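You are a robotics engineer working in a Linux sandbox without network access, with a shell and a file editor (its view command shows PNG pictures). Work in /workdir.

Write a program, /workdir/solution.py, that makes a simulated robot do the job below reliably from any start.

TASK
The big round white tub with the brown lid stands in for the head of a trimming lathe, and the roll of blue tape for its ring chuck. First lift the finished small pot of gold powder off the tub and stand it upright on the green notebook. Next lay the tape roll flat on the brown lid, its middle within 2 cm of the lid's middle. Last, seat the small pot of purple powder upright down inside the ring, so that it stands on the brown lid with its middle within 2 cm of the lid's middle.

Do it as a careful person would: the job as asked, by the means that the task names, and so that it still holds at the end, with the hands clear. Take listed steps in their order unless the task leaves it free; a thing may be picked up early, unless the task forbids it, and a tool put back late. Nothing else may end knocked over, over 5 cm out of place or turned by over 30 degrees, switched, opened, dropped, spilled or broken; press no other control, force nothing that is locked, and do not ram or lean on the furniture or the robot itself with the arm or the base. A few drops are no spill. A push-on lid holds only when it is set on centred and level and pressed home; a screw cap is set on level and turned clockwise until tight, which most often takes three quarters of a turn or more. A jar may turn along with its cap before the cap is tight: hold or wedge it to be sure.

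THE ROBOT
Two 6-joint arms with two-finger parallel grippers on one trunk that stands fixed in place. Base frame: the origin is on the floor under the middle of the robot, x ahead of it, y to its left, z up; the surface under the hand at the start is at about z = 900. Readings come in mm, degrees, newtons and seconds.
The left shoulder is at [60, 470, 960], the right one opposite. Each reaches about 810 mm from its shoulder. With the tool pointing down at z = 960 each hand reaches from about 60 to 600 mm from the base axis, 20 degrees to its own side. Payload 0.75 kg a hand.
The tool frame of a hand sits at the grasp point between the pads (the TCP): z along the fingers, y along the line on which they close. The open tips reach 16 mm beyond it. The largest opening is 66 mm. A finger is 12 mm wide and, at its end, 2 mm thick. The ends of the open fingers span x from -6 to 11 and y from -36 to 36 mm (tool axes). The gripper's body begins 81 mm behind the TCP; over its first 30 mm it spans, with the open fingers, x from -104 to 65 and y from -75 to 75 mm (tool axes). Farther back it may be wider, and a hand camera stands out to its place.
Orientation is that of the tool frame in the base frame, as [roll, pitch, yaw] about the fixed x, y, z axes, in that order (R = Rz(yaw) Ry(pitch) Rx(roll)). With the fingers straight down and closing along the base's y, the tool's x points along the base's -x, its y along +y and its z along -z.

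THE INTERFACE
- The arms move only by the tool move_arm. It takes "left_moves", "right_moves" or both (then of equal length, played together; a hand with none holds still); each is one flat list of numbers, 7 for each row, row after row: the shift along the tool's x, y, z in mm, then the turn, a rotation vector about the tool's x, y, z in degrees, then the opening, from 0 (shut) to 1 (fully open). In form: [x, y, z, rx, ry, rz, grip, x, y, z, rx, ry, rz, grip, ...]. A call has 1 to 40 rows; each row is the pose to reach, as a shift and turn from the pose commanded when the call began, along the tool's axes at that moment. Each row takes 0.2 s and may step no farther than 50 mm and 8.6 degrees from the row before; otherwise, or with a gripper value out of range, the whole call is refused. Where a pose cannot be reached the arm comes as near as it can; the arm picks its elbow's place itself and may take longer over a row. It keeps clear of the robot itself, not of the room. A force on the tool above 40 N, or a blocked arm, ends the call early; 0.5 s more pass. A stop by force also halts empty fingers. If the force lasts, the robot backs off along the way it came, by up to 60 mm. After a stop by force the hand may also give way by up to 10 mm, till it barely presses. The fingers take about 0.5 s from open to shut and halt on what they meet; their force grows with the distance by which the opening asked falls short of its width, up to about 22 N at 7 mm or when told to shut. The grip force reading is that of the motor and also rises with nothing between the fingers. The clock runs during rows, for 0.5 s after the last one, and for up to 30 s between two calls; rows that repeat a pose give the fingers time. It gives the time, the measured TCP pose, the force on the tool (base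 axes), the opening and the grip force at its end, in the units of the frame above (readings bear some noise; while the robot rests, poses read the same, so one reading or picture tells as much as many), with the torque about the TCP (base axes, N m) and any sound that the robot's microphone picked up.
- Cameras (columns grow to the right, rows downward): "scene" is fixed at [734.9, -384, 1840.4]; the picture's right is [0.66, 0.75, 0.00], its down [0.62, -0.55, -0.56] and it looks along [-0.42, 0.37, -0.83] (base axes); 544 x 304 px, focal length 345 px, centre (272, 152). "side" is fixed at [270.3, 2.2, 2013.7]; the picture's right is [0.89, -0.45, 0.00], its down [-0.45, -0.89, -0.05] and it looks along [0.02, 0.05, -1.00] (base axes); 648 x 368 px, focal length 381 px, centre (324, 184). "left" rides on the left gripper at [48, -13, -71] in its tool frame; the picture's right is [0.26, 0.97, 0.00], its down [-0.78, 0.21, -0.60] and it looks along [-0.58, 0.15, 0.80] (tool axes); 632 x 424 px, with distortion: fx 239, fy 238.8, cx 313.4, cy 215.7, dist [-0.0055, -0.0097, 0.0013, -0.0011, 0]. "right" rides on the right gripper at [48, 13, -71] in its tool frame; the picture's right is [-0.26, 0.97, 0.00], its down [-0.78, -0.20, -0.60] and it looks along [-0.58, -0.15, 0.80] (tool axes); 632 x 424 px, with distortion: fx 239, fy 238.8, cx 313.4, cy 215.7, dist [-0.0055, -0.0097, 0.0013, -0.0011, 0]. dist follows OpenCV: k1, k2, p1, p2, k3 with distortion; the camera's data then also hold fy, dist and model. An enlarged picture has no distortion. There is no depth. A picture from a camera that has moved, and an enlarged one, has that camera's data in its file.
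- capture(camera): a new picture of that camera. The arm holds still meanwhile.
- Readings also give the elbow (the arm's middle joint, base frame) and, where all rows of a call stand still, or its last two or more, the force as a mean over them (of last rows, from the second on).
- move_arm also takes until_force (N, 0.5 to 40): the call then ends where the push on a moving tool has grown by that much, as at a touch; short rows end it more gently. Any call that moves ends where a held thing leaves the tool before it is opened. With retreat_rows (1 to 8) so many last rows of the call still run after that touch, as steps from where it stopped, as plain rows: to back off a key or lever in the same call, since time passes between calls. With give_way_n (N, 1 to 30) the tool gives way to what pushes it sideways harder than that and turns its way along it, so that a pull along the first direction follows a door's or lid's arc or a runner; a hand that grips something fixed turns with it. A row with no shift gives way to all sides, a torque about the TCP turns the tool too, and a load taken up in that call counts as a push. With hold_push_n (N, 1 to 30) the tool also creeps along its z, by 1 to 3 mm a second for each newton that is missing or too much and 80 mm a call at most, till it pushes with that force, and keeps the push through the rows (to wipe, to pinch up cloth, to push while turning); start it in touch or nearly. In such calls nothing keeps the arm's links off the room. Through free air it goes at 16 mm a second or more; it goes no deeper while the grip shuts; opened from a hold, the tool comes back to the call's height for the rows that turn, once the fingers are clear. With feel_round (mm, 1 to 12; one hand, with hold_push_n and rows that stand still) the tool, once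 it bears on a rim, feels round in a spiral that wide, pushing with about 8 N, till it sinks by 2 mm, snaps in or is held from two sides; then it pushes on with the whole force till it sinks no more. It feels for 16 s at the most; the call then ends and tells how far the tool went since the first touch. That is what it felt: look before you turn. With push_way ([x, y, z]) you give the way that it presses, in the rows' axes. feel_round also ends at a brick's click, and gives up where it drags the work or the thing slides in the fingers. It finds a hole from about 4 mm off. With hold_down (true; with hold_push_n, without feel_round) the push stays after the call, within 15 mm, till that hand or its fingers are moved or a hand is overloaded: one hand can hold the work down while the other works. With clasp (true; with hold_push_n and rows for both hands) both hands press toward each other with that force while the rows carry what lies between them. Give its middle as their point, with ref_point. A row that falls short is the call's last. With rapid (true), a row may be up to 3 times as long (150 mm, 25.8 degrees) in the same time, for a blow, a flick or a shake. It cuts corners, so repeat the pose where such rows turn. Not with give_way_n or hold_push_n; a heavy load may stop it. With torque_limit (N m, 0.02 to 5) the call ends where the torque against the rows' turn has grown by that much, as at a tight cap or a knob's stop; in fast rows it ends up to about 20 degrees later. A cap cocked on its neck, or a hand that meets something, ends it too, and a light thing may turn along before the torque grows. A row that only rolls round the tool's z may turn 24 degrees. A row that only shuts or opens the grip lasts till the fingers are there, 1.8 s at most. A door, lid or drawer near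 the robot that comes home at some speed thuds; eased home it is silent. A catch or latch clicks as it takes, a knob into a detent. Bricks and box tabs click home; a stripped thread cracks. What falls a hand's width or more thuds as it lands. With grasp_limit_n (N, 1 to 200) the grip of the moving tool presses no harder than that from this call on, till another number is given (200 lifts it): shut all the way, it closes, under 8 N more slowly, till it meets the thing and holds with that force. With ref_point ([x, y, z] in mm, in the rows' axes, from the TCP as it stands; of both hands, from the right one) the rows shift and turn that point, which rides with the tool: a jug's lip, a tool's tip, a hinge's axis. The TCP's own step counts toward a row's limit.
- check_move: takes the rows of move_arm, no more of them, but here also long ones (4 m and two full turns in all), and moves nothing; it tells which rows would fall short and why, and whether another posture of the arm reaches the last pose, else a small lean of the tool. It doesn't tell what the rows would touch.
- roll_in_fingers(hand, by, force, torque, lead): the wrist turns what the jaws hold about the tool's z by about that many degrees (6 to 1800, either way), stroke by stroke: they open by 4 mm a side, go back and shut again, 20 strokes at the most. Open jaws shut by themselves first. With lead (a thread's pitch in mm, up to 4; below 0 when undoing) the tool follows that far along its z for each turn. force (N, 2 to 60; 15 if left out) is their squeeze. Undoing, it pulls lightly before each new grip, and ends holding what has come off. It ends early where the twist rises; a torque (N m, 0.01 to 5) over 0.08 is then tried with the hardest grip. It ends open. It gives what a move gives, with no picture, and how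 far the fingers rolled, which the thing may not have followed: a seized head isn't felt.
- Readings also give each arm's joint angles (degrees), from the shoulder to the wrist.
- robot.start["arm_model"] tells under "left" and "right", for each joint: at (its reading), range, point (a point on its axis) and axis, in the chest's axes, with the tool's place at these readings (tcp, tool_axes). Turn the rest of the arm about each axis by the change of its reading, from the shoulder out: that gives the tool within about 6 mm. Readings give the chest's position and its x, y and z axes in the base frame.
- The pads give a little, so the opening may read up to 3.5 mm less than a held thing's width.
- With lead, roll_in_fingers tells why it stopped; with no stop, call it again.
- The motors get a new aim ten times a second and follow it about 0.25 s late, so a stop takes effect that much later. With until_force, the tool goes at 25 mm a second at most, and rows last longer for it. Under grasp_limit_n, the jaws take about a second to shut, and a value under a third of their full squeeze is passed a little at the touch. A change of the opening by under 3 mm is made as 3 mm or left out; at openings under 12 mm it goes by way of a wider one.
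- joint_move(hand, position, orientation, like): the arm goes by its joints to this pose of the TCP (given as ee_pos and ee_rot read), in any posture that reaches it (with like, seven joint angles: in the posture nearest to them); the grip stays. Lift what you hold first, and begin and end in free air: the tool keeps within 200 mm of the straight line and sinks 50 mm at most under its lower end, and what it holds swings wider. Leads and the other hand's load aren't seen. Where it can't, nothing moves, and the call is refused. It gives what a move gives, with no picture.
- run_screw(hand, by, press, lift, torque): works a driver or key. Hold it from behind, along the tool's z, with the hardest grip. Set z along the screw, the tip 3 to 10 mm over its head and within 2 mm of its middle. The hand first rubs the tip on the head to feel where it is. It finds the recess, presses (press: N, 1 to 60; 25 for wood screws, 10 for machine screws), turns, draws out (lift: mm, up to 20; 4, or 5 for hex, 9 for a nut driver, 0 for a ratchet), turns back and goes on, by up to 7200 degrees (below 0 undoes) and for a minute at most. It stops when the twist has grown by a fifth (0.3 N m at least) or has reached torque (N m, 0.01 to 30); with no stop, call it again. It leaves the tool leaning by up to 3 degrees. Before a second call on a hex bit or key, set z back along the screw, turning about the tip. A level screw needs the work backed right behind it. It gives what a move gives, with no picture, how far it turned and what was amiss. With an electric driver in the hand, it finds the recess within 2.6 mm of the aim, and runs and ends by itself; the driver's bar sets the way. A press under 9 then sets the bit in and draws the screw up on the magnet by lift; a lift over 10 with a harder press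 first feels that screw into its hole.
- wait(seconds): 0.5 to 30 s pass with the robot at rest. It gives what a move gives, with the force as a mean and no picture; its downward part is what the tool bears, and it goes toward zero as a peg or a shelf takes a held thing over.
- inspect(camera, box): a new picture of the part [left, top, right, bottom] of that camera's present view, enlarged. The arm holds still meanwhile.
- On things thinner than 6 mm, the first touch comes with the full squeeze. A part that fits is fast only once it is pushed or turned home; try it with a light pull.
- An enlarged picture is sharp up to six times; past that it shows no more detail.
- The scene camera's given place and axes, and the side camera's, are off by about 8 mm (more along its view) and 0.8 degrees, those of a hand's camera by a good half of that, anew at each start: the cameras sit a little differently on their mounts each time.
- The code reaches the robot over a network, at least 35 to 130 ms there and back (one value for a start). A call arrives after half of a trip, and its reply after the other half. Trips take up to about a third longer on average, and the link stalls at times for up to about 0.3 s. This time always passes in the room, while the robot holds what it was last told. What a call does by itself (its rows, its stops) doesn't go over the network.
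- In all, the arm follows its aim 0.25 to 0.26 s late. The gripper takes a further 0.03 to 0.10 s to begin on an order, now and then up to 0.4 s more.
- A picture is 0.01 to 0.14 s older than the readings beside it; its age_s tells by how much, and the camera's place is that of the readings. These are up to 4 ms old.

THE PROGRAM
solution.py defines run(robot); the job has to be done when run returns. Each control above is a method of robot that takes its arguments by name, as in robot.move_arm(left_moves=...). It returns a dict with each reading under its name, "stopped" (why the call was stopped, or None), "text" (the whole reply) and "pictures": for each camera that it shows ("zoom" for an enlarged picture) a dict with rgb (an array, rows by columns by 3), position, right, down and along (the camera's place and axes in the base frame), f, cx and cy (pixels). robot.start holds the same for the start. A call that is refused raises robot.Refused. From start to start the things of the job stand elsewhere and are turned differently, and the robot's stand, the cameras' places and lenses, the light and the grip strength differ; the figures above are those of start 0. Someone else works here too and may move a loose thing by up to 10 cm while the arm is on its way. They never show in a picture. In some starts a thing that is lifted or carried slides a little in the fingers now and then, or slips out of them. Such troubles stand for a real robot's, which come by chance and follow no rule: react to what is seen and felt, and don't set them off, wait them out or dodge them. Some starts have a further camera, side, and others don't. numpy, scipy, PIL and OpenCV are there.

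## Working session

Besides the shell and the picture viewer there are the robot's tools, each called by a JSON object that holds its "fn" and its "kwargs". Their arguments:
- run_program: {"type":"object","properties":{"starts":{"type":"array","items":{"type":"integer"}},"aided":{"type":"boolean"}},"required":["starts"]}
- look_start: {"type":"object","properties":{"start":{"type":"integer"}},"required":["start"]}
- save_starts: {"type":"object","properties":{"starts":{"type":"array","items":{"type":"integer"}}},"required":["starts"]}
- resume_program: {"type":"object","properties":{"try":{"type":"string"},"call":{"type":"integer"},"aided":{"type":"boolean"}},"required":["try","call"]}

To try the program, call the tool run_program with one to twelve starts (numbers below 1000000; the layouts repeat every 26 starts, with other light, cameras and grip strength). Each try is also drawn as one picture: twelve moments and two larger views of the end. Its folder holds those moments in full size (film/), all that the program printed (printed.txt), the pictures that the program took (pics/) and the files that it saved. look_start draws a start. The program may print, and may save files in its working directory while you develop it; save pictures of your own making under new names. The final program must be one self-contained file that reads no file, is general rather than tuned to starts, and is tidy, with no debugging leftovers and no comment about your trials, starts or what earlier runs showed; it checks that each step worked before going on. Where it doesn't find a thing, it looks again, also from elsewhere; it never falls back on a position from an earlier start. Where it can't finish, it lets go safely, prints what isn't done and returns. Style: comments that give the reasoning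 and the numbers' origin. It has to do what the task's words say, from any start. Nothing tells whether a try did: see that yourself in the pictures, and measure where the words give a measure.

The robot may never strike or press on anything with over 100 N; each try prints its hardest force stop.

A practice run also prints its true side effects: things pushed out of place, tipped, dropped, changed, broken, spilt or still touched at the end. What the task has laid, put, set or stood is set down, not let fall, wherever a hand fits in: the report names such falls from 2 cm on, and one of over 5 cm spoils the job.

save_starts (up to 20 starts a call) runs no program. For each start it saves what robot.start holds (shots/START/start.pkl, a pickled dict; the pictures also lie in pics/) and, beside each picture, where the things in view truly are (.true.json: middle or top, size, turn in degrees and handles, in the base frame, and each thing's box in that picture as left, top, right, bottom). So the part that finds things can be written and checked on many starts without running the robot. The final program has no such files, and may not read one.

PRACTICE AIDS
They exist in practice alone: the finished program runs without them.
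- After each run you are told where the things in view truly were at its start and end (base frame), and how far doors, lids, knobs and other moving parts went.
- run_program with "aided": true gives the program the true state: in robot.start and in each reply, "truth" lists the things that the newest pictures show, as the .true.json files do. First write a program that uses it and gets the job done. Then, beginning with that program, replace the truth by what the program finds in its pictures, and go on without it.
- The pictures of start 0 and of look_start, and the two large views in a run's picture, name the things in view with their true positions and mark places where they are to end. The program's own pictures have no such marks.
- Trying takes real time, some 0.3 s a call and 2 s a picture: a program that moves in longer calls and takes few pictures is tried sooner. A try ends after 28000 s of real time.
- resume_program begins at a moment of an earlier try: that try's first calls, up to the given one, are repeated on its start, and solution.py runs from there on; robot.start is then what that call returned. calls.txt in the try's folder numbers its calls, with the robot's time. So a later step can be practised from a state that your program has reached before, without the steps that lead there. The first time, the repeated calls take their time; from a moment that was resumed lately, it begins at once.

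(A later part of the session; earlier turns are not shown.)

```bash
cd /workdir && wc -l dev/p1.py dev/p2.py dev/p3.py && cat dev/build.sh && cat dev/p1.py
```

```text
  437 dev/p1.py
  193 dev/p2.py
  486 dev/p3.py
 1116 total
cd /workdir
cat dev/p1.py dev/p2.py dev/p3.py > dev/core.py
if [ "$1" = final ]; then cp dev/core.py solution.py; else cat dev/core.py dev/shim.py > solution.py; fi
cat dev/core.py dev/shim.py > dev/devsol.py
python3 -m pyflakes dev/core.py 2>/dev/null; python3 -c "import ast;ast.parse(open('solution.py').read())"
"""Change the work on a stand-in lathe: gold pot off the tub and onto the notebook, tape roll onto
the lid, purple pot into the roll.

The readings of the soft arms are off by some mm and degrees, and the fixed cameras by more than the
fingers have to spare. So all is seen with the hands' own cameras, relative to the fingers: known
outlines are fitted to each picture, which gives the things' places and the hand's true tilt and
height. A hand closes in on a thing in stages and looks at each. Whatever is not as expected is a
setback, after which the job takes stock and goes on with the first step that isn't done.

Lengths are in mm and angles in degrees; points are in the base frame unless it says otherwise.
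"""

import copy
from collections import Counter
from dataclasses import dataclass, field, replace
from itertools import product

import cv2
import numpy as np
from scipy.spatial.transform import Rotation

# ---------------------------------------------------------------------------------------------
# The things, and how they are seen

UP = np.array([0.0, 0.0, 1.0])
TABLE = 900.0                       # height of the bench top, from the task

# The things' own measures. A thing's place is its "foot", the middle of its underside.
KIND = {"ring": "ring", "tub": "tub", "book": "book", "gold": "pot", "purple": "pot"}
TITLE = {"tub": "tub", "book": "notebook", "ring": "tape roll", "gold": "gold pot", "purple": "purple pot"}
HEIGHT = {"tub": 110.0, "book": 13.0, "ring": 25.0, "pot": 43.0}
RADIUS = {"tub": 71.5, "book": 130.0, "ring": 56.0, "pot": 25.5}    # book: half its diagonal
BOOK_HALF = np.array([74.0, 105.0])  # the green cover is an A5 sheet
LID_SKIRT = 11.0                    # the brown lid reaches this far down the tub
RING_BORE = 38.0                    # a 3 inch card core ...
RING_CORE = 41.0                    # ... with a 3 mm wall, outside which the roll is blue
POT_CAP = 11.0                      # height of a pot's silver cap
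POT_RIM = 24.0                      # where the cap's rounded rim shows as an edge from above

# The part of the bench that the hands can work on: a circle, cut off where the reach ends ahead.
BENCH_MIDDLE = np.array([380.0, 0.0, TABLE])
BENCH_RADIUS = 560.0
BENCH_DEPTH = 660.0

# How much of an outline has to be found (for a cap, times how round its edges are) to believe in
# a thing: anywhere, and where it's expected. Straight edges that happen to touch an outline give
# a third of it at most. A cap has no colour to back it, so it needs that third everywhere.
LEAST_MERIT = {"tub": (0.35, 0.12), "book": (0.35, 0.12), "ring": (0.35, 0.12), "pot": (0.4, 0.33)}
# Variances of a hand's tilt (about x and y) and height: at first, as the robot's data give them;
# what each picture adds; and what each mm of travel adds, since the errors change with posture.
FIRST_DOUBT = np.diag([4.0, 4.0, 10.0]) ** 2
JITTER = np.diag([0.2, 0.2, 0.7]) ** 2
DRIFT = np.diag([0.6, 0.6, 2.5]) ** 2 / 100.0


def unit(v):
    return v / np.maximum(np.linalg.norm(v, axis=-1, keepdims=True), 1e-9)


def turn(degrees):
    """The matrix of a rotation vector."""
    return Rotation.from_rotvec(np.radians(degrees)).as_matrix()


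def turn_of(matrix):
    """The rotation vector of a matrix."""
    return np.degrees(Rotation.from_matrix(matrix).as_rotvec())


def apart(a, b):
    """Distance between points as seen from above."""
    return np.linalg.norm((a - b)[..., :2], axis=-1)


def ramp(x, low, high):
    """0 up to `low`, 1 from `high` on."""
    return np.clip((x - low) / (high - low), 0.0, 1.0)


def compass(count):
    """Level unit vectors all round."""
    angle = np.linspace(0.0, 2 * np.pi, count, endpoint=False)
    return np.stack([np.cos(angle), np.sin(angle), 0 * angle], axis=1)


@dataclass
class Thing:
    name: str
    foot: np.ndarray
    axes: np.ndarray = field(default_factory=lambda: np.eye(3))
    held: bool = False
    error: float = 10.0             # how far off the sighting of it may be

    @property
    def kind(self):
        return KIND[self.name]

    @property
    def top(self):
        return self.foot + HEIGHT[self.kind] * self.axes[:, 2]

    def place(self, points):
        """Points of the thing, from its own frame to the base frame."""
        return self.foot + points @ self.axes.T

    def margin(self, point):
        """How far a point lies within the thing's outline, seen from above."""
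        if self.kind == "book":
            return np.min(BOOK_HALF - np.abs((point - self.foot) @ self.axes)[..., :2], axis=-1)
        return RADIUS[self.kind] - apart(point, self.foot)

    def outline(self, eye):
        """Points on the edges that show from `eye`, and the way outward at each (own frame)."""
        height = HEIGHT[self.kind]
        if self.kind == "book":
            out = np.repeat(compass(4), 24, axis=0)
            along = np.tile(np.linspace(-0.88, 0.88, 24), 4)[:, None] * np.cross(UP, out)
            return (out + along) * [*BOOK_HALF, 0] + height * UP, out
        out = compass(96)
        if self.kind == "pot":
            return POT_RIM * out + height * UP, out
        # Where the coloured wall faces the eye, the colour ends at the wall's lower edge.
        facing = out @ ((eye - self.foot) @ self.axes) > RADIUS[self.kind]
        wall = LID_SKIRT if self.kind == "tub" else height
        points = RADIUS[self.kind] * out + (height - wall * facing)[:, None] * UP
        if self.kind == "ring":
            return np.vstack([points, RING_CORE * out[::2] + height * UP]), np.vstack([out, -out[::2]])
        return points, out


class View:
    """A picture, split by colour, with the camera that took it."""

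    def __init__(self, picture):
        self.eye = np.array(picture["position"], float)
        self.axes = Rotation.from_matrix(
            np.array([picture["right"], picture["down"], picture["along"]], float).T).as_matrix()
        self.focal = np.array([picture["f"], picture.get("fy", picture["f"])])
        self.centre = np.array([picture["cx"], picture["cy"]]) - 0.5    # pixel middles are whole numbers
        self.dist = np.array(picture.get("dist", np.zeros(5)), float)
        # Corrections to the camera's pose are a tilt about this point and a change of height;
        # `doubt` is their covariance.
        self.pivot, self.doubt = self.eye, FIRST_DOUBT

        # The white bench is the brightest colourless surface; dividing by it removes the
        # camera's brightness and colour cast.
        raw = np.asarray(picture["rgb"], np.float32)
        total = raw.sum(axis=2)
        plain = np.ptp(raw, axis=2) < 0.08 * total + 1
        bright = plain & (total >= 0.7 * np.percentile(total[plain], 98))
        self.rgb = cv2.GaussianBlur(raw / np.maximum(np.median(raw[bright], axis=0), 1), (0, 0), 0.8)
        r, g, b = cv2.split(self.rgb)
        self.light = self.rgb.max(axis=2)
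        # Differences of channels stay linear across a blurred edge, so they locate it ...
        self.contrast = {"tub": r - b, "ring": b - r, "book": 1.5 * g - 0.75 * (r + b)}
        # ... and shares of the total do not change in shade, so they tell what a pixel shows.
        # Each ramp lies at a quarter to a half of the colour's own value, which allows for
        # glare. The 0.2 keeps the grain of dark pixels from looking coloured.
        r, g, b = cv2.split(self.rgb / (self.rgb.sum(axis=2, keepdims=True) + 0.2))
        self.colour = {"tub": ramp(np.minimum(r - g, g - b), 0.015, 0.04),
                       "ring": ramp(np.minimum((b - g) / 2, g - r + 0.01), 0.02, 0.045),
                       "book": ramp(g - np.maximum(r, b), 0.03, 0.06),
                       "purple": ramp(np.minimum(r - g, (b - g) / 2), 0.012, 0.03)}
        spread = np.maximum(np.maximum(r, g), b) - np.minimum(np.minimum(r, g), b)
        self.grey = ramp(self.light, 0.25, 0.35) * (1 - ramp(spread, 0.035, 0.06))
        self.bare = ramp(self.light, 0.45, 0.6) * self.grey
        self.open = np.ones_like(self.light)        # 0 where a held thing blocks the view

    def project(self, points):
        """Pixels of base-frame points; what is behind or far beside the lens falls outside."""
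        local = (points - self.eye) @ self.axes
        depth = np.maximum(local[..., 2], 1e-3)
        x, y = np.clip(local[..., 0] / depth, -9, 9), np.clip(local[..., 1] / depth, -9, 9)
        k1, k2, p1, p2, k3 = self.dist
        r2 = np.minimum(x * x + y * y, 3.5)         # the picture's corners lie at about 3
        gain = 1 + r2 * (k1 + r2 * (k2 + r2 * k3))
        return self.centre + self.focal * np.stack(
            [x * gain + 2 * p1 * x * y + p2 * (r2 + 2 * x * x),
             y * gain + p1 * (r2 + 2 * y * y) + 2 * p2 * x * y], axis=-1)

    def normals(self, points, tangents, outward):
        """Pixels of points on an edge, and the edge's outward normals in the picture."""
        pixels = self.project(points)
        across = unit(self.project(points + tangents) - pixels)[:, ::-1] * [1, -1]
        sign = np.sum((self.project(points + outward) - pixels) * across, axis=1, keepdims=True)
        return pixels, np.where(sign < 0, -across, across)

    def corrected(self, change):
        """The same picture, its camera tilted about x and y and raised by `change`."""
        view, tilt = copy.copy(self), turn([change[0], change[1], 0.0])
        view.pivot = self.pivot + change[2] * UP
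        view.eye = view.pivot + tilt @ (self.eye - self.pivot)
        view.axes = tilt @ self.axes
        return view

    def error(self, thing):
        """How far off a thing's place may come out: the hand's own place is read to a centimetre,
        and its heading, which one picture can't tell, to 6 degrees."""
        return 10.0 + 0.1 * apart(thing.foot, self.pivot)

    def silhouette(self, thing, radius, low, high):
        """Mask of a cylinder about the thing's axis."""
        rim = radius * compass(32)
        pixels = self.project(thing.place(np.vstack([rim + low * UP, rim + high * UP])))
        mask = np.zeros_like(self.light)
        cv2.fillConvexPoly(mask, cv2.convexHull(np.round(pixels).astype(np.int32)), 1.0)
        return mask

    def plan(self, middle, half, step):
        """A level square grid about `middle` (rows along y), and its pixels."""
        ticks = step * np.arange(-int(half / step), int(half / step) + 1)
        grid = middle + np.stack([*np.meshgrid(ticks, ticks), np.zeros((len(ticks),) * 2)], axis=-1)
        return grid, self.project(grid)


def sample(image, pixels, outside=0.0):
    """The image's values at an array (rows, columns, 2) of pixels."""
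    return cv2.remap(image, pixels.astype(np.float32), None, cv2.INTER_LINEAR,
                     borderMode=cv2.BORDER_CONSTANT, borderValue=(outside,) * 4)


def steepest(image, pixels, normals, reach, either_way=False):
    """Along each normal, the place within `reach` pixels where the image falls most over two
    pixels, and that fall. Of like edges the nearer one wins."""
    ticks = np.arange(-reach - 1, reach + 1.01, 0.25)
    profile = sample(image, pixels[:, None] + ticks[:, None] * normals[:, None], np.nan)
    fall = np.nan_to_num(profile[:, :-8] - profile[:, 8:])
    if either_way:
        fall = np.sqrt(np.mean(fall ** 2, axis=2))
    ticks = ticks[4:-4]
    best = np.argmax(fall * (1 - 0.3 * (ticks / reach) ** 2), axis=1)
    within = (best > 0) & (best < len(ticks) - 1)
    return pixels + ticks[best, None] * normals, fall[np.arange(len(best)), best] * within


@dataclass
class Trace:
    """Edges found for a thing: points of its outline, the pixels that show them, normals."""
    thing: Thing
    points: np.ndarray
    pixels: np.ndarray
    normals: np.ndarray
    share: float            # part of the outline that was found, less the part that is belied


def trace(view, thing, reach):
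    """Look for the thing's edges within `reach` pixels of where its outline should show. An edge
    has to stand out from the grain, which after blurring is about 1 % of white."""
    points, out = thing.outline(view.eye)
    out = out @ thing.axes.T
    pixels, normals = view.normals(thing.place(points), np.cross(thing.axes[:, 2], out), out)
    if thing.kind == "pot":
        # The mirror-like cap may be lighter or darker than what is behind it.
        edges, fall = steepest(view.rgb, pixels, normals, reach, either_way=True)
        good = fall > 0.012
        face = view.project(thing.top + np.multiply.outer([7, 13, 19], compass(16)) @ thing.axes.T)
        belied = 1 - sample(view.grey * (1 if thing.held else view.open), face).mean()
    else:
        edges, fall = steepest(view.contrast[thing.kind], pixels, normals, reach)
        inner, outer = (edges - 2.5 * normals)[None], (edges + 2.5 * normals)[None]
        colour = view.colour[thing.kind]
        good = (fall > 0.04) & (sample(colour, inner)[0] > 0.4)
        if not thing.held:
            good &= sample(view.open, outer)[0] > 0.5
        if thing.kind == "tub":         # the ring lies on the lid, so their border is the ring's edge
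            good &= sample(view.colour["ring"], outer)[0] < 0.4
        # Bare bench within the outline may be a pot in front; the colour going on outside has no such excuse.
        belied = (np.mean(sample(view.bare * view.open, (pixels - (reach + 1) * normals)[None]) > 0.7)
                  + 2 * np.mean(sample(colour * view.open, (pixels + (reach + 2) * normals)[None]) > 0.7))
    # An edge against something black may be a finger's edge, not the thing's. Only a pot in the
    # hand, or up in the ring's shade, has black round it by rights.
    if thing.kind != "pot" or not thing.held and thing.foot[2] < TABLE + HEIGHT["tub"] / 2:
        good &= sample(view.light, (edges + 3 * normals)[None])[0] > 0.25
    return Trace(thing, points[good], edges[good], normals[good], good.mean() - belied)


def freedom(thing):
    """How far a fit may shift (mm) and turn (degrees) a thing. A standing thing's height and
    level are given by what it stands on; a held one's are not. A held pot's tilt doesn't show from
    above, but it hangs by its cap, and the ring's bore takes it up to 15 degrees askew."""
    if thing.held:
        tilt = 10.0 if thing.kind == "ring" else 0.01
        return np.array([30, 30, 30, tilt, tilt, 0.01])
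    return np.array([60, 60, 0.01, 0.01, 0.01, 20.0 if thing.kind == "book" else 0.01])


def adjust(view, traces, change, scale=1.0):
    """Fit the camera's tilt and height and the things' places to traced edges (Gauss-Newton).

    The things' sizes and the heights they stand at are known, so their apparent sizes and shapes
    tell how the camera really hangs. Starts from the camera correction `change`; misses well
    over `scale` pixels count little. Returns the correction, its covariance and the things.
    """
    size = 3 + 6 * len(traces)
    prior = np.diag(np.concatenate([np.zeros(3)] + [freedom(t.thing) ** -2.0 for t in traces]))
    prior[:3, :3] = np.linalg.inv(view.doubt)
    x = np.concatenate([change, np.zeros(size - 3)])

    def things():
        return [replace(t.thing, foot=t.thing.foot + d[:3], axes=turn(d[3:]) @ t.thing.axes)
                for t, d in zip(traces, x[3:].reshape(-1, 6))]

    for step in range(8):
        camera = view.corrected(x[:3])
        normal, right = prior.copy(), -prior @ x
        for k, (t, thing) in enumerate(zip(traces, things())):
            points = thing.place(t.points)
            across = np.sum(camera.project(points + 0.1 * np.eye(4, 3)[:, None]) * t.normals, axis=2)
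            miss = across[3] - np.sum(t.pixels * t.normals, axis=1)
            slope = (across[:3] - across[3]).T / 0.1
            rows = np.zeros((len(points), size))
            rows[:, :2] = -np.radians(np.cross(points - camera.pivot, slope))[:, :2]
            rows[:, 2] = -slope[:, 2]
            rows[:, 3 + 6 * k:9 + 6 * k] = np.hstack([slope, np.radians(np.cross(points - thing.foot, slope))])
            # Neighbouring edge points err alike, so each counts as if good to 1.5 pixels only;
            # those of a cap, whose rim shows as several close lines, to 4.
            weight = np.full(len(points), (4.0 if thing.kind == "pot" else 1.5) ** -2)
            weight /= 1 + (miss / (scale * max(1.0, 8.0 / 2 ** step))) ** 2
            normal += rows.T @ (weight[:, None] * rows)
            right -= rows.T @ (weight * miss)
        x = x + np.linalg.solve(normal, right)
    return x[:3], np.linalg.inv(normal)[:3, :3], things()


def refine(view, thing, change):
    """Pull a rough guess onto the picture's edges. Returns the last trace, and how many standard
    deviations the camera had to give way for it."""
    pixel = np.linalg.norm(thing.top - view.eye) / view.focal[0]        # mm that a pixel spans there
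    reaches = (3.0, 2.0) if thing.kind == "pot" else (max(4.0, 9 / pixel), max(3.0, 4 / pixel), 2.5)
    for reach in reaches:
        found = trace(view.corrected(change), thing, reach)
        change, _, (thing,) = adjust(view, [found], change, reach / 3)
    return trace(view.corrected(change), thing, 1.5), float(np.sqrt(change @ np.linalg.solve(view.doubt, change)))


def peaks(score, grid, count, gap):
    """The best few places in a map of scores, at least `gap` mm apart, as indices."""
    score, found = score.copy(), []
    for _ in range(count):
        best = np.unravel_index(np.argmax(score), score.shape)
        if score[best] <= 0:
            break
        found.append(best)
        score[np.linalg.norm(grid - grid[best], axis=2) < gap] = 0
    return found


def correlate(image, kernel):
    return cv2.filter2D(image, -1, kernel.astype(np.float32), borderType=cv2.BORDER_CONSTANT)


def guess_by_colour(view, name, middle, radius):
    """Likely places of the tub, the ring or the book, with their foot within `radius` of `middle`:
    the picture is laid flat at the height of the thing's top and matched with its shape."""
    step, size = 3.0, RADIUS[name] + 25
    grid, pixels = view.plan(middle + HEIGHT[name] * UP, radius + size, step)
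    colour = sample(view.colour[name] * view.open, pixels)
    evidence = colour - 0.7 * sample(view.bare * view.open, pixels)     # black and hidden parts count 0
    offsets = view.plan(np.zeros(3), size, step)[0]
    if name == "book":
        yaws = [turn([0, 0, yaw]) for yaw in range(0, 180, 10)]
        depths = [np.min(BOOK_HALF - np.abs(offsets @ yaw)[..., :2], axis=2) for yaw in yaws]
    else:
        yaws, depths = [np.eye(3)], [RADIUS[name] - np.linalg.norm(offsets, axis=2)]
    scores = []
    for depth in depths:
        # Only the outer 16 mm count for round things: the ring's wall, or what it leaves of the lid.
        body = (depth > 0) & ((depth < 16) | (name == "book"))
        beside = (depth < -8) & (depth > -24)
        if name == "ring":
            beside |= depth > 24
        scores.append(correlate(evidence, body / body.sum()) - correlate(colour, beside / beside.sum()))
    score = (np.max(scores, axis=0) - 0.08) * (apart(grid, middle) <= radius)
    return [(Thing(name, grid[at] - HEIGHT[name] * UP, yaws[np.argmax([s[at] for s in scores])]), 0.0, 1.0)
            for at in peaks(score * (grid[..., 0] < BENCH_DEPTH), grid, 3, 25.0)]


def guess_by_rim(view, name, middle, radius, rise):
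    """Likely places of a pot. Its silver cap can be as light as the bench, so what is matched is
    the direction of even faint edges, which all round a cap point to its middle. The cap may lie
    up to `rise` mm higher or lower than thought; returns (pot, rise found, roundness)."""
    top = middle + HEIGHT["pot"] * UP
    drop = view.eye[2] - top[2]
    if drop < 30:
        return []
    step = max(np.linalg.norm(top - view.eye) / view.focal[0], 0.55, radius / 250)
    grid, pixels = view.plan(top, radius + 1.4 * POT_RIM, step)
    flat = cv2.GaussianBlur(sample(view.rgb, pixels, np.nan), (0, 0), 0.7)
    gx, gy = (np.nan_to_num(cv2.Sobel(flat, -1, *order, scale=1 / 8)) for order in ((1, 0), (0, 1)))
    # Doubling the angle makes light-to-dark and dark-to-light alike. Edges saturate from a
    # slope of about 0.6 % of white a pixel, just above the grain.
    strength = np.mean(gx * gx + gy * gy, axis=2) + 0.006 ** 2
    cos2, sin2 = np.mean(gx * gx - gy * gy, axis=2) / strength, np.mean(2 * gx * gy, axis=2) / strength
    offsets = view.plan(np.zeros(3), 1.4 * POT_RIM, step)[0]
    reach, angle = np.linalg.norm(offsets, axis=2), 2 * np.arctan2(offsets[..., 1], offsets[..., 0])
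    spread = np.clip(rise / drop, 0.0, 0.25)
    scales = 1 + np.linspace(-spread, spread, 2 * int(np.ceil(spread * POT_RIM / step)) + 1)
    scores = []
    for scale in scales:
        ring = np.exp(-0.5 * ((reach - scale * POT_RIM) / (0.8 * step)) ** 2)
        ring /= ring.sum()
        scores.append(correlate(cos2, ring * np.cos(angle)) + correlate(sin2, ring * np.sin(angle)))
    score = (np.max(scores, axis=0) - 0.2) * (apart(grid, middle) <= radius)
    found = []
    for at in peaks(score * (grid[..., 0] < BENCH_DEPTH), grid, 4, 15.0):
        # A cap that looks too large is nearer along the same line of sight.
        cap = view.eye + (grid[at] - view.eye) / scales[np.argmax([s[at] for s in scores])]
        found.append((Thing(name, np.array([*cap[:2], middle[2]])), cap[2] - top[2], score[at] + 0.2))
    return found


def glass_area(view, pot, colour):
    """Square mm of a colour that show where this pot's glass should be."""
    glass = view.silhouette(pot, RADIUS["pot"] + 2, 0.0, HEIGHT["pot"] - POT_CAP)
    return float(np.sum(glass * view.colour[colour]) * (np.linalg.norm(pot.foot - view.eye) / view.focal[0]) ** 2)


def search(view, name, middle, radius, known=None):
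    """Candidates for a thing with its foot level with `middle` and within `radius` of it,
    the best first, as (merit, trace)."""
    held = bool(known and known.held)
    if KIND[name] == "pot":
        # A held pot can slide by its cap's height; a standing one's height is as doubtful as the camera's.
        rise = 14.0 if held else 3.0 + 2.5 * np.sqrt(view.doubt[2, 2]) + np.radians(
            2 * np.sqrt(view.doubt[0, 0] + view.doubt[1, 1])) * apart(middle, view.pivot)
        guesses = guess_by_rim(view, name, middle, radius, rise)
    else:
        # A thing that is mostly hidden matches its shape badly, but may still be traced from its last place.
        guesses = guess_by_colour(view, name, middle, radius) + ([(known, 0.0, 1.0)] if known else [])
    found = []
    for thing, rise, roundness in guesses:
        if held:
            thing, rise = replace(known, foot=thing.foot + rise * UP), 0.0
        result, strain = refine(view, thing, np.array([0.0, 0.0, -rise]))
        if strain < 4.0:            # more is a look-alike of another size
            found.append((roundness * result.share, result))
    return sorted(found, key=lambda entry: -entry[0])
```

```bash
cd /workdir && cat dev/p2.py
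```

```text
# ---------------------------------------------------------------------------------------------
# The arms

FULL_OPENING = 66.0
JOINTS = [0, 1, 3, 4, 5, 6]         # the third of the seven readings is no joint
# Half the play of each joint, its friction over its stiffness: a command moves twice this far
# before a joint that turns round follows it.
PLAY = np.array([0.1, 0.85, 0.28, 0.05, 0.05, 0.05])
WRIST_LENGTH = 200.0                # from the wrist to the grasp point
FULL_STRETCH = 605.0                # from the shoulder to the wrist, with the elbow straight
EASY_STRETCH = 585.0                # beyond this, the elbow has to turn far for every mm
# The outline that an open finger's end shows to the hand's camera (tool axes, the +y finger).
FINGER = np.array([[9.4, 46.7, -4.0], [6.8, 33.4, 16.0], [-3.2, 33.0, 15.0], [-10.2, 35.0, -4.0]])


class Setback(Exception):
    """The present step can't go on as planned; the job takes stock and tries again."""


def tool_axes(heading, lean, roll=180.0):
    """The fingers point down, leaning towards `heading`. Rolled by half a turn, the hand has its
    camera on top, from where it looks almost straight down on the grasp point."""
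    return turn(heading * UP) @ turn([0, -lean, 0]) @ np.diag([-1.0, 1.0, -1.0]) @ turn(roll * UP)


class Arm:
    """One arm, with what the pictures have shown about the errors of its readings."""

    def __init__(self, robot, side):
        self.robot, self.side = robot, side
        self.sign = 1.0 if side == "left" else -1.0
        self.model = robot.start["arm_model"][side]
        self.shoulder = np.add(robot.start["chest position"], self.model["point"][1])
        self.read(robot.start)
        self.grip = 1.0
        self.sense = np.zeros(6)            # the way that each joint turned last
        self.load = None                    # the held thing, in the tool's frame
        self.width = 0.0                    # the opening with which it was taken
        # The true tool is the read one, turned by `twist` and raised by `rise`.
        self.twist, self.rise = np.eye(3), 0.0
        self.doubt = FIRST_DOUBT
        self.first_view = View(robot.start["pictures"][side])
        self.mount = (self.first_view.eye - self.read_position) @ self.read_axes
        self.mount_axes = self.read_axes.T @ self.first_view.axes
        self.lens = None                    # where the camera really sits on the hand

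    def read(self, reply):
        self.read_position = np.array(reply[self.side + "_ee_pos"], float)
        self.read_axes = Rotation.from_euler("xyz", reply[self.side + "_ee_rot"], degrees=True).as_matrix()
        self.joints = np.array(reply[self.side + "_joint angles"], float)[JOINTS]
        self.opening = reply[self.side + "_opening"]

    @property
    def position(self):
        return self.read_position + self.rise * UP

    @property
    def axes(self):
        return self.read_axes @ self.twist

    @property
    def holding(self):
        """Fingers that have lost their load close far beyond its width."""
        return self.opening > 0.4 * self.width

    @property
    def carried(self):
        """The held thing in the base frame."""
        return replace(self.load, foot=self.position + self.axes @ self.load.foot, axes=self.axes @ self.load.axes)

    def carry(self, thing):
        """Note that a thing in this place is held."""
        self.load = replace(thing, foot=(thing.foot - self.position) @ self.axes,
                            axes=self.axes.T @ thing.axes, held=True)

    def heading(self, point, swing):
        """The direction from the shoulder to a point, turned outward by `swing`."""
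        return np.degrees(np.arctan2(*(point - self.shoulder)[1::-1])) + self.sign * swing

    def wrist(self, position, axes):
        """Where the wrist is for this pose of the tool, from the shoulder."""
        return position - WRIST_LENGTH * axes[:, 2] - self.shoulder

    def in_reach(self, position, axes):
        """The position, drawn level towards the shoulder as far as an easy reach needs."""
        wrist = self.wrist(position, axes)
        excess = np.linalg.norm(wrist[:2]) - np.sqrt(EASY_STRETCH ** 2 - wrist[2] ** 2)
        return position - max(excess, 0.0) * unit(wrist * [1, 1, 0])

    def capture(self):
        return View(self.robot.capture(camera=self.side)["pictures"][self.side])

    def view(self):
        """A new picture, with the best estimate of where the camera was."""
        view = self.capture()
        # The joints creep a little after a move; the picture's data tell the present reading.
        self.read_axes = view.axes @ self.mount_axes.T
        self.read_position = view.eye - self.read_axes @ self.mount
        view.eye, view.axes = self.position + self.axes @ self.lens, self.axes @ self.mount_axes
        view.pivot, view.doubt = self.position, self.doubt + JITTER
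        return view

    def learn(self, change, doubt):
        """Take over a picture's correction of the hand's tilt and height."""
        self.twist = self.read_axes.T @ turn([*change[:2], 0.0]) @ self.axes
        self.rise += change[2]
        self.doubt = doubt

    def find_lens(self):
        """The camera sits up to a centimetre off its nominal place, more than the fingers have to
        spare round a pot. Find the shift that lays their outline on the dark fingers."""
        view = self.capture()
        view.eye, view.axes = self.mount, self.mount_axes
        # Only the fingers are dark in two pictures from different places.
        light = np.minimum(np.maximum(view.light, self.first_view.light), 0.8)
        points, normals = [], []
        for side in (-1, 1):
            corners = FINGER * [1, side, 1]
            for start, end, count in zip(corners, corners[1:], (10, 4, 10)):
                points.append(start + np.linspace(0.15, 0.85, count)[:, None] * (end - start))
                along = unit(np.diff(view.project(np.array([start, end])), axis=0))
                normals.append(np.repeat(along[:, ::-1] * [-side, side], count, axis=0))
        points, normals, shift = np.vstack(points), np.vstack(normals), np.zeros(3)
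        for step, count, gap in ((1.0, 14, 3.0), (0.25, 8, 1.0)):
            shifts = shift + step * (np.indices((2 * count + 1,) * 3).reshape(3, -1).T - count)
            pixels = view.project(points - shifts[:, None])
            score = np.sum(sample(light, pixels + gap * normals) - sample(light, pixels - gap * normals), axis=1)
            shift = shifts[np.argmax(score)]
        self.lens = self.mount + shift

    def jacobian(self):
        """The tool's shift (mm) and turn (degrees) for one degree of each joint."""
        spin, shift, axes, points = np.eye(3), np.zeros(3), [], []
        for joint, angle in zip(JOINTS, self.joints):
            axis, point = np.array(self.model["axis"][joint]), np.array(self.model["point"][joint])
            axes.append(spin @ axis)
            points.append(spin @ point + shift)
            own = turn(axis * (angle - self.model["at"][joint]))
            spin, shift = spin @ own, points[-1] - spin @ own @ point
        tcp = spin @ self.model["tcp"] + shift
        return np.hstack([np.radians(np.cross(axes, tcp - np.array(points))), axes]).T

    def play(self, moves):
        """Run rows of shift and turn (base axes). Returns why they were stopped, if they were."""
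        rows = np.column_stack([moves[:, :3] @ self.read_axes, moves[:, 3:] @ self.read_axes,
                                np.full(len(moves), self.grip)])
        position, joints = self.read_position, self.joints
        reply = self.robot.move_arm(**{self.side + "_moves": rows.ravel().tolist()})
        self.read(reply)
        self.sense = np.where(abs(self.joints - joints) > 0.15, np.sign(self.joints - joints), self.sense)
        self.doubt = self.doubt + DRIFT * np.linalg.norm(self.read_position - position)
        if reply["stopped"]:
            self.sense = np.zeros(6)        # a stop sets the command to the measured pose
        if self.load and not self.holding:
            raise Setback(f"the {TITLE[self.load.name]} has slipped out of the fingers")
        return reply["stopped"]

    def step(self, position, axes, pace):
        """One straight move, eased in and out, at `pace` mm a row on average. Its first row takes up
        the play of the joints that have to turn round, its last lets them catch up."""
        way = np.concatenate([position - self.position, turn_of(axes @ self.axes.T)])
        jacobian = self.jacobian()
        need = np.linalg.lstsq(jacobian, way, rcond=1e-3)[0]
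        sense = np.where(abs(need) > 0.08, np.sign(need), self.sense)
        slack = jacobian @ (PLAY * (sense - self.sense))
        self.sense = sense
        # The easing's peak is 1.57 times its mean, which keeps rows under 50 mm and 8.6 degrees.
        count = int(np.ceil(max(np.linalg.norm(way[:3]) / pace, np.linalg.norm(way[3:]) / 5.0, 1)))
        parts = 0.5 - 0.5 * np.cos(np.pi * np.minimum(np.arange(count + 2) / count, 1))
        return self.play(slack + np.outer(parts, way))

    def go(self, position, axes, within=8.0, pace=25.0):
        """Move through free air until the tool is read within so many mm of its aim."""
        miss = np.linalg.norm(position - self.position)
        for repeat in range(7):
            if miss < within and np.linalg.norm(turn_of(axes @ self.axes.T)) < max(within, 2.0):
                return
            stopped = self.step(position, axes, pace)
            if stopped:
                raise Setback(f"the {self.side} arm was {stopped}")
            before, miss = miss, np.linalg.norm(position - self.position)
            # A joint that sticks and breaks free leaves up to 15 mm. An arm that stays farther off
            # is held up by something, and would only press harder with every further step.
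            if repeat and miss > max(within + 5.0, 20.0, 0.7 * before):
                break
        if miss > within + 5.0:
            raise Setback(f"the {self.side} arm doesn't get to its aim")

    def set_opening(self, opening):
        self.grip = opening / FULL_OPENING
        self.play(np.zeros((2, 6)))
```

```bash
cd /workdir && sed -n 1,260p dev/p3.py
```

```text
# ---------------------------------------------------------------------------------------------
# Choosing a grasp

# The hand turns outward from the line to its shoulder by one of these angles. The smallest keeps
# the rolled wrist some 10 degrees from its stop; the others get the hand past a neighbour.
SWINGS = (25.0, 40.0, 55.0)
# The tub is out of reach with the fingers straight down. From 32 degrees on the camera looks down
# on the work; over 53 the hand's body would come down to the bench.
LEANS = np.arange(32.0, 54.0, 3.0)
# Points on the fingers' outer sides and on the hand's body (tool axes), from the robot's data.
FINGER_HULL = np.array([[x, side * y, z] for x in (-10, 10) for side in (-1, 1)
                        for y, z in ((36, 16), (47, -4), (56, -30), (66, -55))], float)
BODY_HULL = np.array([[x, y, -81] for x in (-40, 10, 65) for y in (-75, -38, 0, 38, 75)]
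                     + [[x, y, z] for x, z in ((-70, -90), (-104, -94), (-112, -135)) for y in (-25, 0, 25)], float)
# Where the grasp point goes, from the thing's foot: ahead, to the left, up. A pot is held by its cap,
# so high that the fingertips stay over the ring when it's seated. The ring is too wide for the
# hand and is held by its wall, at its side, where its weight doesn't swing it about the pads.
GRASPS = {"pot": [np.array([-1.5, 0.0, 39.0])],
          "ring": [np.array([-2.0, side * 47.0, 20.0]) for side in (1, -1)]}
OPENING = {"pot": FULL_OPENING, "ring": 44.0}           # while the fingers come and go
HELD_WIDTH = {"pot": (42.0, 54.0), "ring": (13.0, 24.0)}    # 51 and 18 mm, less the pads' give
# Places of the hand near a grasp, again as ahead, left, up.
LOOKOUT = np.array([-55.0, 0.0, 100.0])     # shows all that lies within 10 cm of the thing
HOVER = np.array([0.0, 0.0, 40.0])          # leaves the fingertips 2 cm over the thing
CLEARANCE = 25.0                            # the soft joints dip by up to 15 mm on the way
# The hulls are drawn generously, so a plan may eat into them by this much.
LEAST_ROOM = -5.0


def room(arm, position, axes, others, shifts=()):
    """The least distance of the hand from the end of its reach, the bench and the other things,
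    at a grasp, hovering over it, and at further places near it."""
    shifts = np.array([0 * UP, HOVER, *shifts])[:, None]
    body = position + shifts + BODY_HULL @ axes.T
    points = np.hstack([body, position + shifts + FINGER_HULL @ axes.T])
    stretch = max(np.linalg.norm(arm.wrist(position + shift, axes)) for shift in (0 * UP, HOVER))
    return min([FULL_STRETCH + LEAST_ROOM - stretch, body[..., 2].min() - TABLE]
               + [np.maximum(-other.margin(points), points[..., 2] - other.top[2]).min() for other in others])


@dataclass
class Hold:
    """A way to hold a thing; it stays the same from taking it to setting it down."""
    name: str
    arm: Arm
    grasp: np.ndarray
    lean: float
    source: np.ndarray = None       # where the thing was taken from
    setbacks: int = 0

    @property
    def key(self):
        return self.name, self.arm.side, self.grasp[1]

    @property
    def peek(self):
        """From straight above, the load hides its place. It shows from short of it and to one side."""
        if self.name == "ring":
            return np.array([-55.0, -105.0 * np.sign(self.grasp[1]), 45.0])
        return np.array([-55.0, 60.0 * self.arm.sign, 70.0])

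    def stance(self, foot, swing):
        """The tool's position and axes for a thing at `foot`, and the level axes of its heading."""
        position = foot
        for _ in range(2):
            heading = self.arm.heading(position, swing)
            position = foot + turn(heading * UP) @ self.grasp
        return position, tool_axes(heading, self.lean), turn(heading * UP)

    def room(self, foot, swing, others, *places):
        position, axes, level = self.stance(foot, swing)
        return room(self.arm, position, axes, others, [level @ place for place in (LOOKOUT, *places)])

    def best_swing(self, foot, others, *places):
        """The swing with most room, as (score, swing); room over 25 mm is of no further use."""
        return max((min(self.room(foot, swing, others, *places), 25.0) - 0.05 * (swing - SWINGS[0]), swing)
                   for swing in SWINGS)

    def seat(self, foot, swing, others):
        """The tool's position and axes that put the held thing level with its foot here, and how
        far its lowest edge then hangs below its foot. A thing that has swung about the pads is
        levelled by the hand as far as that has room; the surface does the rest."""
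        load = self.arm.load
        _, planned, _ = self.stance(foot, swing)
        tilt = np.degrees(np.cross(planned @ load.axes[:, 2], UP))
        position = foot - turn(tilt) @ planned @ load.foot
        enough = min(room(self.arm, position, planned, others), 15.0)
        part = next(part for part in (1.0, 0.75, 0.5, 0.25, 0.0)
                    if room(self.arm, position, turn(part * tilt) @ planned, others) >= enough - 0.1)
        return position, turn(part * tilt) @ planned, RADIUS[load.kind] * np.radians((1 - part) * np.linalg.norm(tilt))


# ---------------------------------------------------------------------------------------------
# The job

STEPS = {"gold": "stand the gold pot on the notebook",
         "ring": "lay the tape roll in the middle of the lid",
         "purple": "seat the purple pot in the ring"}
BASES = {"gold": ("book",), "ring": ("tub",), "purple": ("ring", "tub")}     # what each is set on or in
# The left hand's places to wait and to search from; the right hand's are their mirror images.
# They lie 10 cm over the tallest stack, and between them show all of the bench that is in reach.
REST = np.array([320.0, 440.0, 1150.0])
VIEWPOINTS = np.array([[270.0, 270.0, 1170.0], [390.0, 130.0, 1160.0], [450.0, 380.0, 1160.0],
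                       [230.0, 60.0, 1160.0]])
MOVED = 125.0                       # someone may move a thing by 10 cm; the rest is for errors
NEAR = 25.0                         # the error of a sighting from within 15 cm
ROUNDS = 24                         # the job takes three; it's given up after so many ...
SEARCHES = 3                        # ... or after so many searches of the whole bench in vain


class Job:
    def __init__(self, robot):
        self.robot = robot
        self.arms = [Arm(robot, "left"), Arm(robot, "right")]
        self.things = {}            # where each standing thing was seen last
        self.stale = set()          # those of them that have to be seen again
        self.hold = None            # the hold that is being taken or used
        self.touched = set()
        self.placed = set()         # what a hand has set down in its place, not just let fall there
        self.failures = Counter()   # setbacks, by hold
        self.searches = 0

    # Seeing

    def supported(self, thing):
        """Whether what lies under the thing's middle agrees with the height it's taken to stand at."""
        for base in (self.things[name] for name in ("tub", "book") if name in self.things):
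            on_top = abs(thing.foot[2] - base.top[2]) < 5.0
            if thing.name in STEPS and (base.margin(thing.foot) < -15.0 if on_top else base.margin(thing.foot) > 15.0):
                return False
        return True

    def spot(self, view, name, watched):
        """The trace of a standing thing in this view, or None."""
        known = self.things.get(name)
        stands = [(self.things[base].top, RADIUS[base]) for base in ("tub", "book") if base in self.things]
        if known:
            areas = [(known.foot, MOVED)]
        elif name == "gold" and name not in self.touched:
            areas = [(self.things["tub"].top, RADIUS["tub"])] if "tub" in self.things else []
        else:
            areas = [(BENCH_MIDDLE, BENCH_RADIUS)] + (stands if name in STEPS else [])
        options = []
        for merit, result in (entry for area in areas for entry in search(view, name, *area, known)):
            thing = result.thing
            # Less evidence will do where the thing is expected, for there the hand often hides it.
            expected = self.expected(view, thing)
            if (merit >= LEAST_MERIT[thing.kind][expected] and self.supported(thing)
                    and (thing.kind != "pot" or watched and expected or self.shows_powder(view, thing))):
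                options.append((merit + 0.15 * expected, result))
        return max(options, key=lambda option: option[0])[1] if options else None

    def expected(self, view, thing):
        known = self.things.get(thing.name)
        return bool(known and apart(thing.foot, known.foot) < known.error + view.error(thing))

    def shows_powder(self, view, pot):
        """The caps are alike, and like any round patch of bench. So a pot has to show its powder,
        unless the hand is right over its known place. Gold passes for the lid's brown; so does the
        ring's core, which with the bench in its bore looks like a pot."""
        purple, gold = (glass_area(view, pot, colour) > 30.0 for colour in ("purple", "tub"))
        if pot.name == "purple":
            return purple
        return gold and not purple and not ("ring" in self.things and self.things["ring"].margin(pot.foot) > 0.0)

    def look(self, arm, watched=None):
        """Take a picture with this hand, and from it correct the places of the things, the hand's
        own tilt and height, and the place of what it holds. Returns the names of what it showed."""
        taken = view = arm.view()
        seen = set()
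        if arm.load:
            load = arm.carried
            found = search(view, load.name, load.foot, 20.0, load)
            if found and found[0][0] > LEAST_MERIT[load.kind][True]:
                load = found[0][1].thing
                arm.carry(load)
                seen.add(load.name)
            view.open = 1 - view.silhouette(load, RADIUS[load.kind] + 1.5, 0.0, HEIGHT[load.kind])
        # The surest things come first: they fix the camera's pose, which the faint caps need.
        before, traces, change = dict(self.things), [], np.zeros(3)
        for name in KIND:
            # Past a load the bench shows through gaps, which pass for caps too easily.
            if name == self.in_hand() or arm.load and KIND[name] == "pot":
                continue
            found = self.spot(view, name, name == watched)
            if not found:
                continue
            # What fits only with a camera pose of its own is a look-alike.
            trial, _, things = adjust(taken, traces + [found], change)
            retraced = [trace(taken.corrected(trial), thing, 2.0) for thing in things]
            if any(new.share < 0.6 * old.share for old, new in zip(traces + [found], retraced)):
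                continue
            change, doubt, things = adjust(taken, retraced, trial)
            traces = [replace(new, thing=thing) for new, thing in zip(retraced, things)]
            self.things.update({thing.name: replace(thing, error=view.error(thing)) for thing in things})
            view = taken.corrected(change)
            view.doubt = doubt + JITTER
            seen.add(name)
        if traces:
            arm.learn(change, doubt)
        # A sighting from afar that agrees with a better one only confirms it.
        for name, old in before.items():
            new = self.things[name]
            if new.error > max(old.error, NEAR) and apart(new.foot, old.foot) < old.error + new.error:
                self.things[name] = old
        self.stale -= seen
        return seen

    def watch(self, arm, name, limit, may_hide=False):
        """Look again at a thing that the hand is making for; it must lie within `limit` of its place."""
        before = self.things[name].foot
        if name not in self.look(arm, name) and not may_hide:
            del self.things[name]
            raise Setback(f"the {TITLE[name]} doesn't show where it was")
        if apart(self.things[name].foot, before) > limit:
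            raise Setback(f"the {TITLE[name]} isn't where it was")

    def missing(self):
        return [name for name in KIND if name != self.in_hand() and (name not in self.things or name in self.stale)]

    def survey(self):
        """Search from one viewpoint after another until the place of every standing thing is known.
        Each search after one in vain looks from a little elsewhere."""
        for viewpoint in VIEWPOINTS + 40.0 * min(self.searches, 1) * compass(SEARCHES)[self.searches]:
            for arm in self.arms:
                if not self.missing():
                    return
                self.clear_way(arm)
                self.visit(arm, viewpoint)
                self.look(arm)
        if self.missing():
            self.searches += 1
            self.things = {name: thing for name, thing in self.things.items() if name not in self.stale}
            raise Setback("nowhere to be seen: " + ", ".join(TITLE[name] for name in self.missing()))

    # Moving about

    def prepare(self):
        """Roll both hands over, out at the sides where they have room, and calibrate their cameras."""
        for arm in self.arms:
            if arm.lens is None:
                position = REST * [1, arm.sign, 1] + [0, -80 * arm.sign, 0]
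                for lean, roll in ((25.0, 0.0), (32.0, 90.0), (38.0, 180.0)):
                    arm.go(position, tool_axes(arm.heading(position, SWINGS[0]), lean, arm.sign * roll), 20.0)
                arm.find_lens()

    def travel(self, arm, position, axes):
        """Go up, across and down, with the hand and its load clear over the tallest thing. The
        fingers and the hand's body hang up to 25 mm below the grasp point, a load 40 mm."""
        tallest = max([thing.top[2] for thing in self.things.values()] + [TABLE + HEIGHT["tub"]])
        height = tallest + CLEARANCE + (40.0 if arm.load else 25.0)
        if apart(position, arm.position) > 30.0:
            if arm.position[2] < height - 8.0:
                arm.go(arm.in_reach(np.array([*arm.position[:2], height]), arm.axes), arm.axes)
            if position[2] < height - 8.0:
                arm.go(arm.in_reach(np.array([*position[:2], height]), axes), axes, 15.0)
        arm.go(arm.in_reach(position, axes), axes)
```

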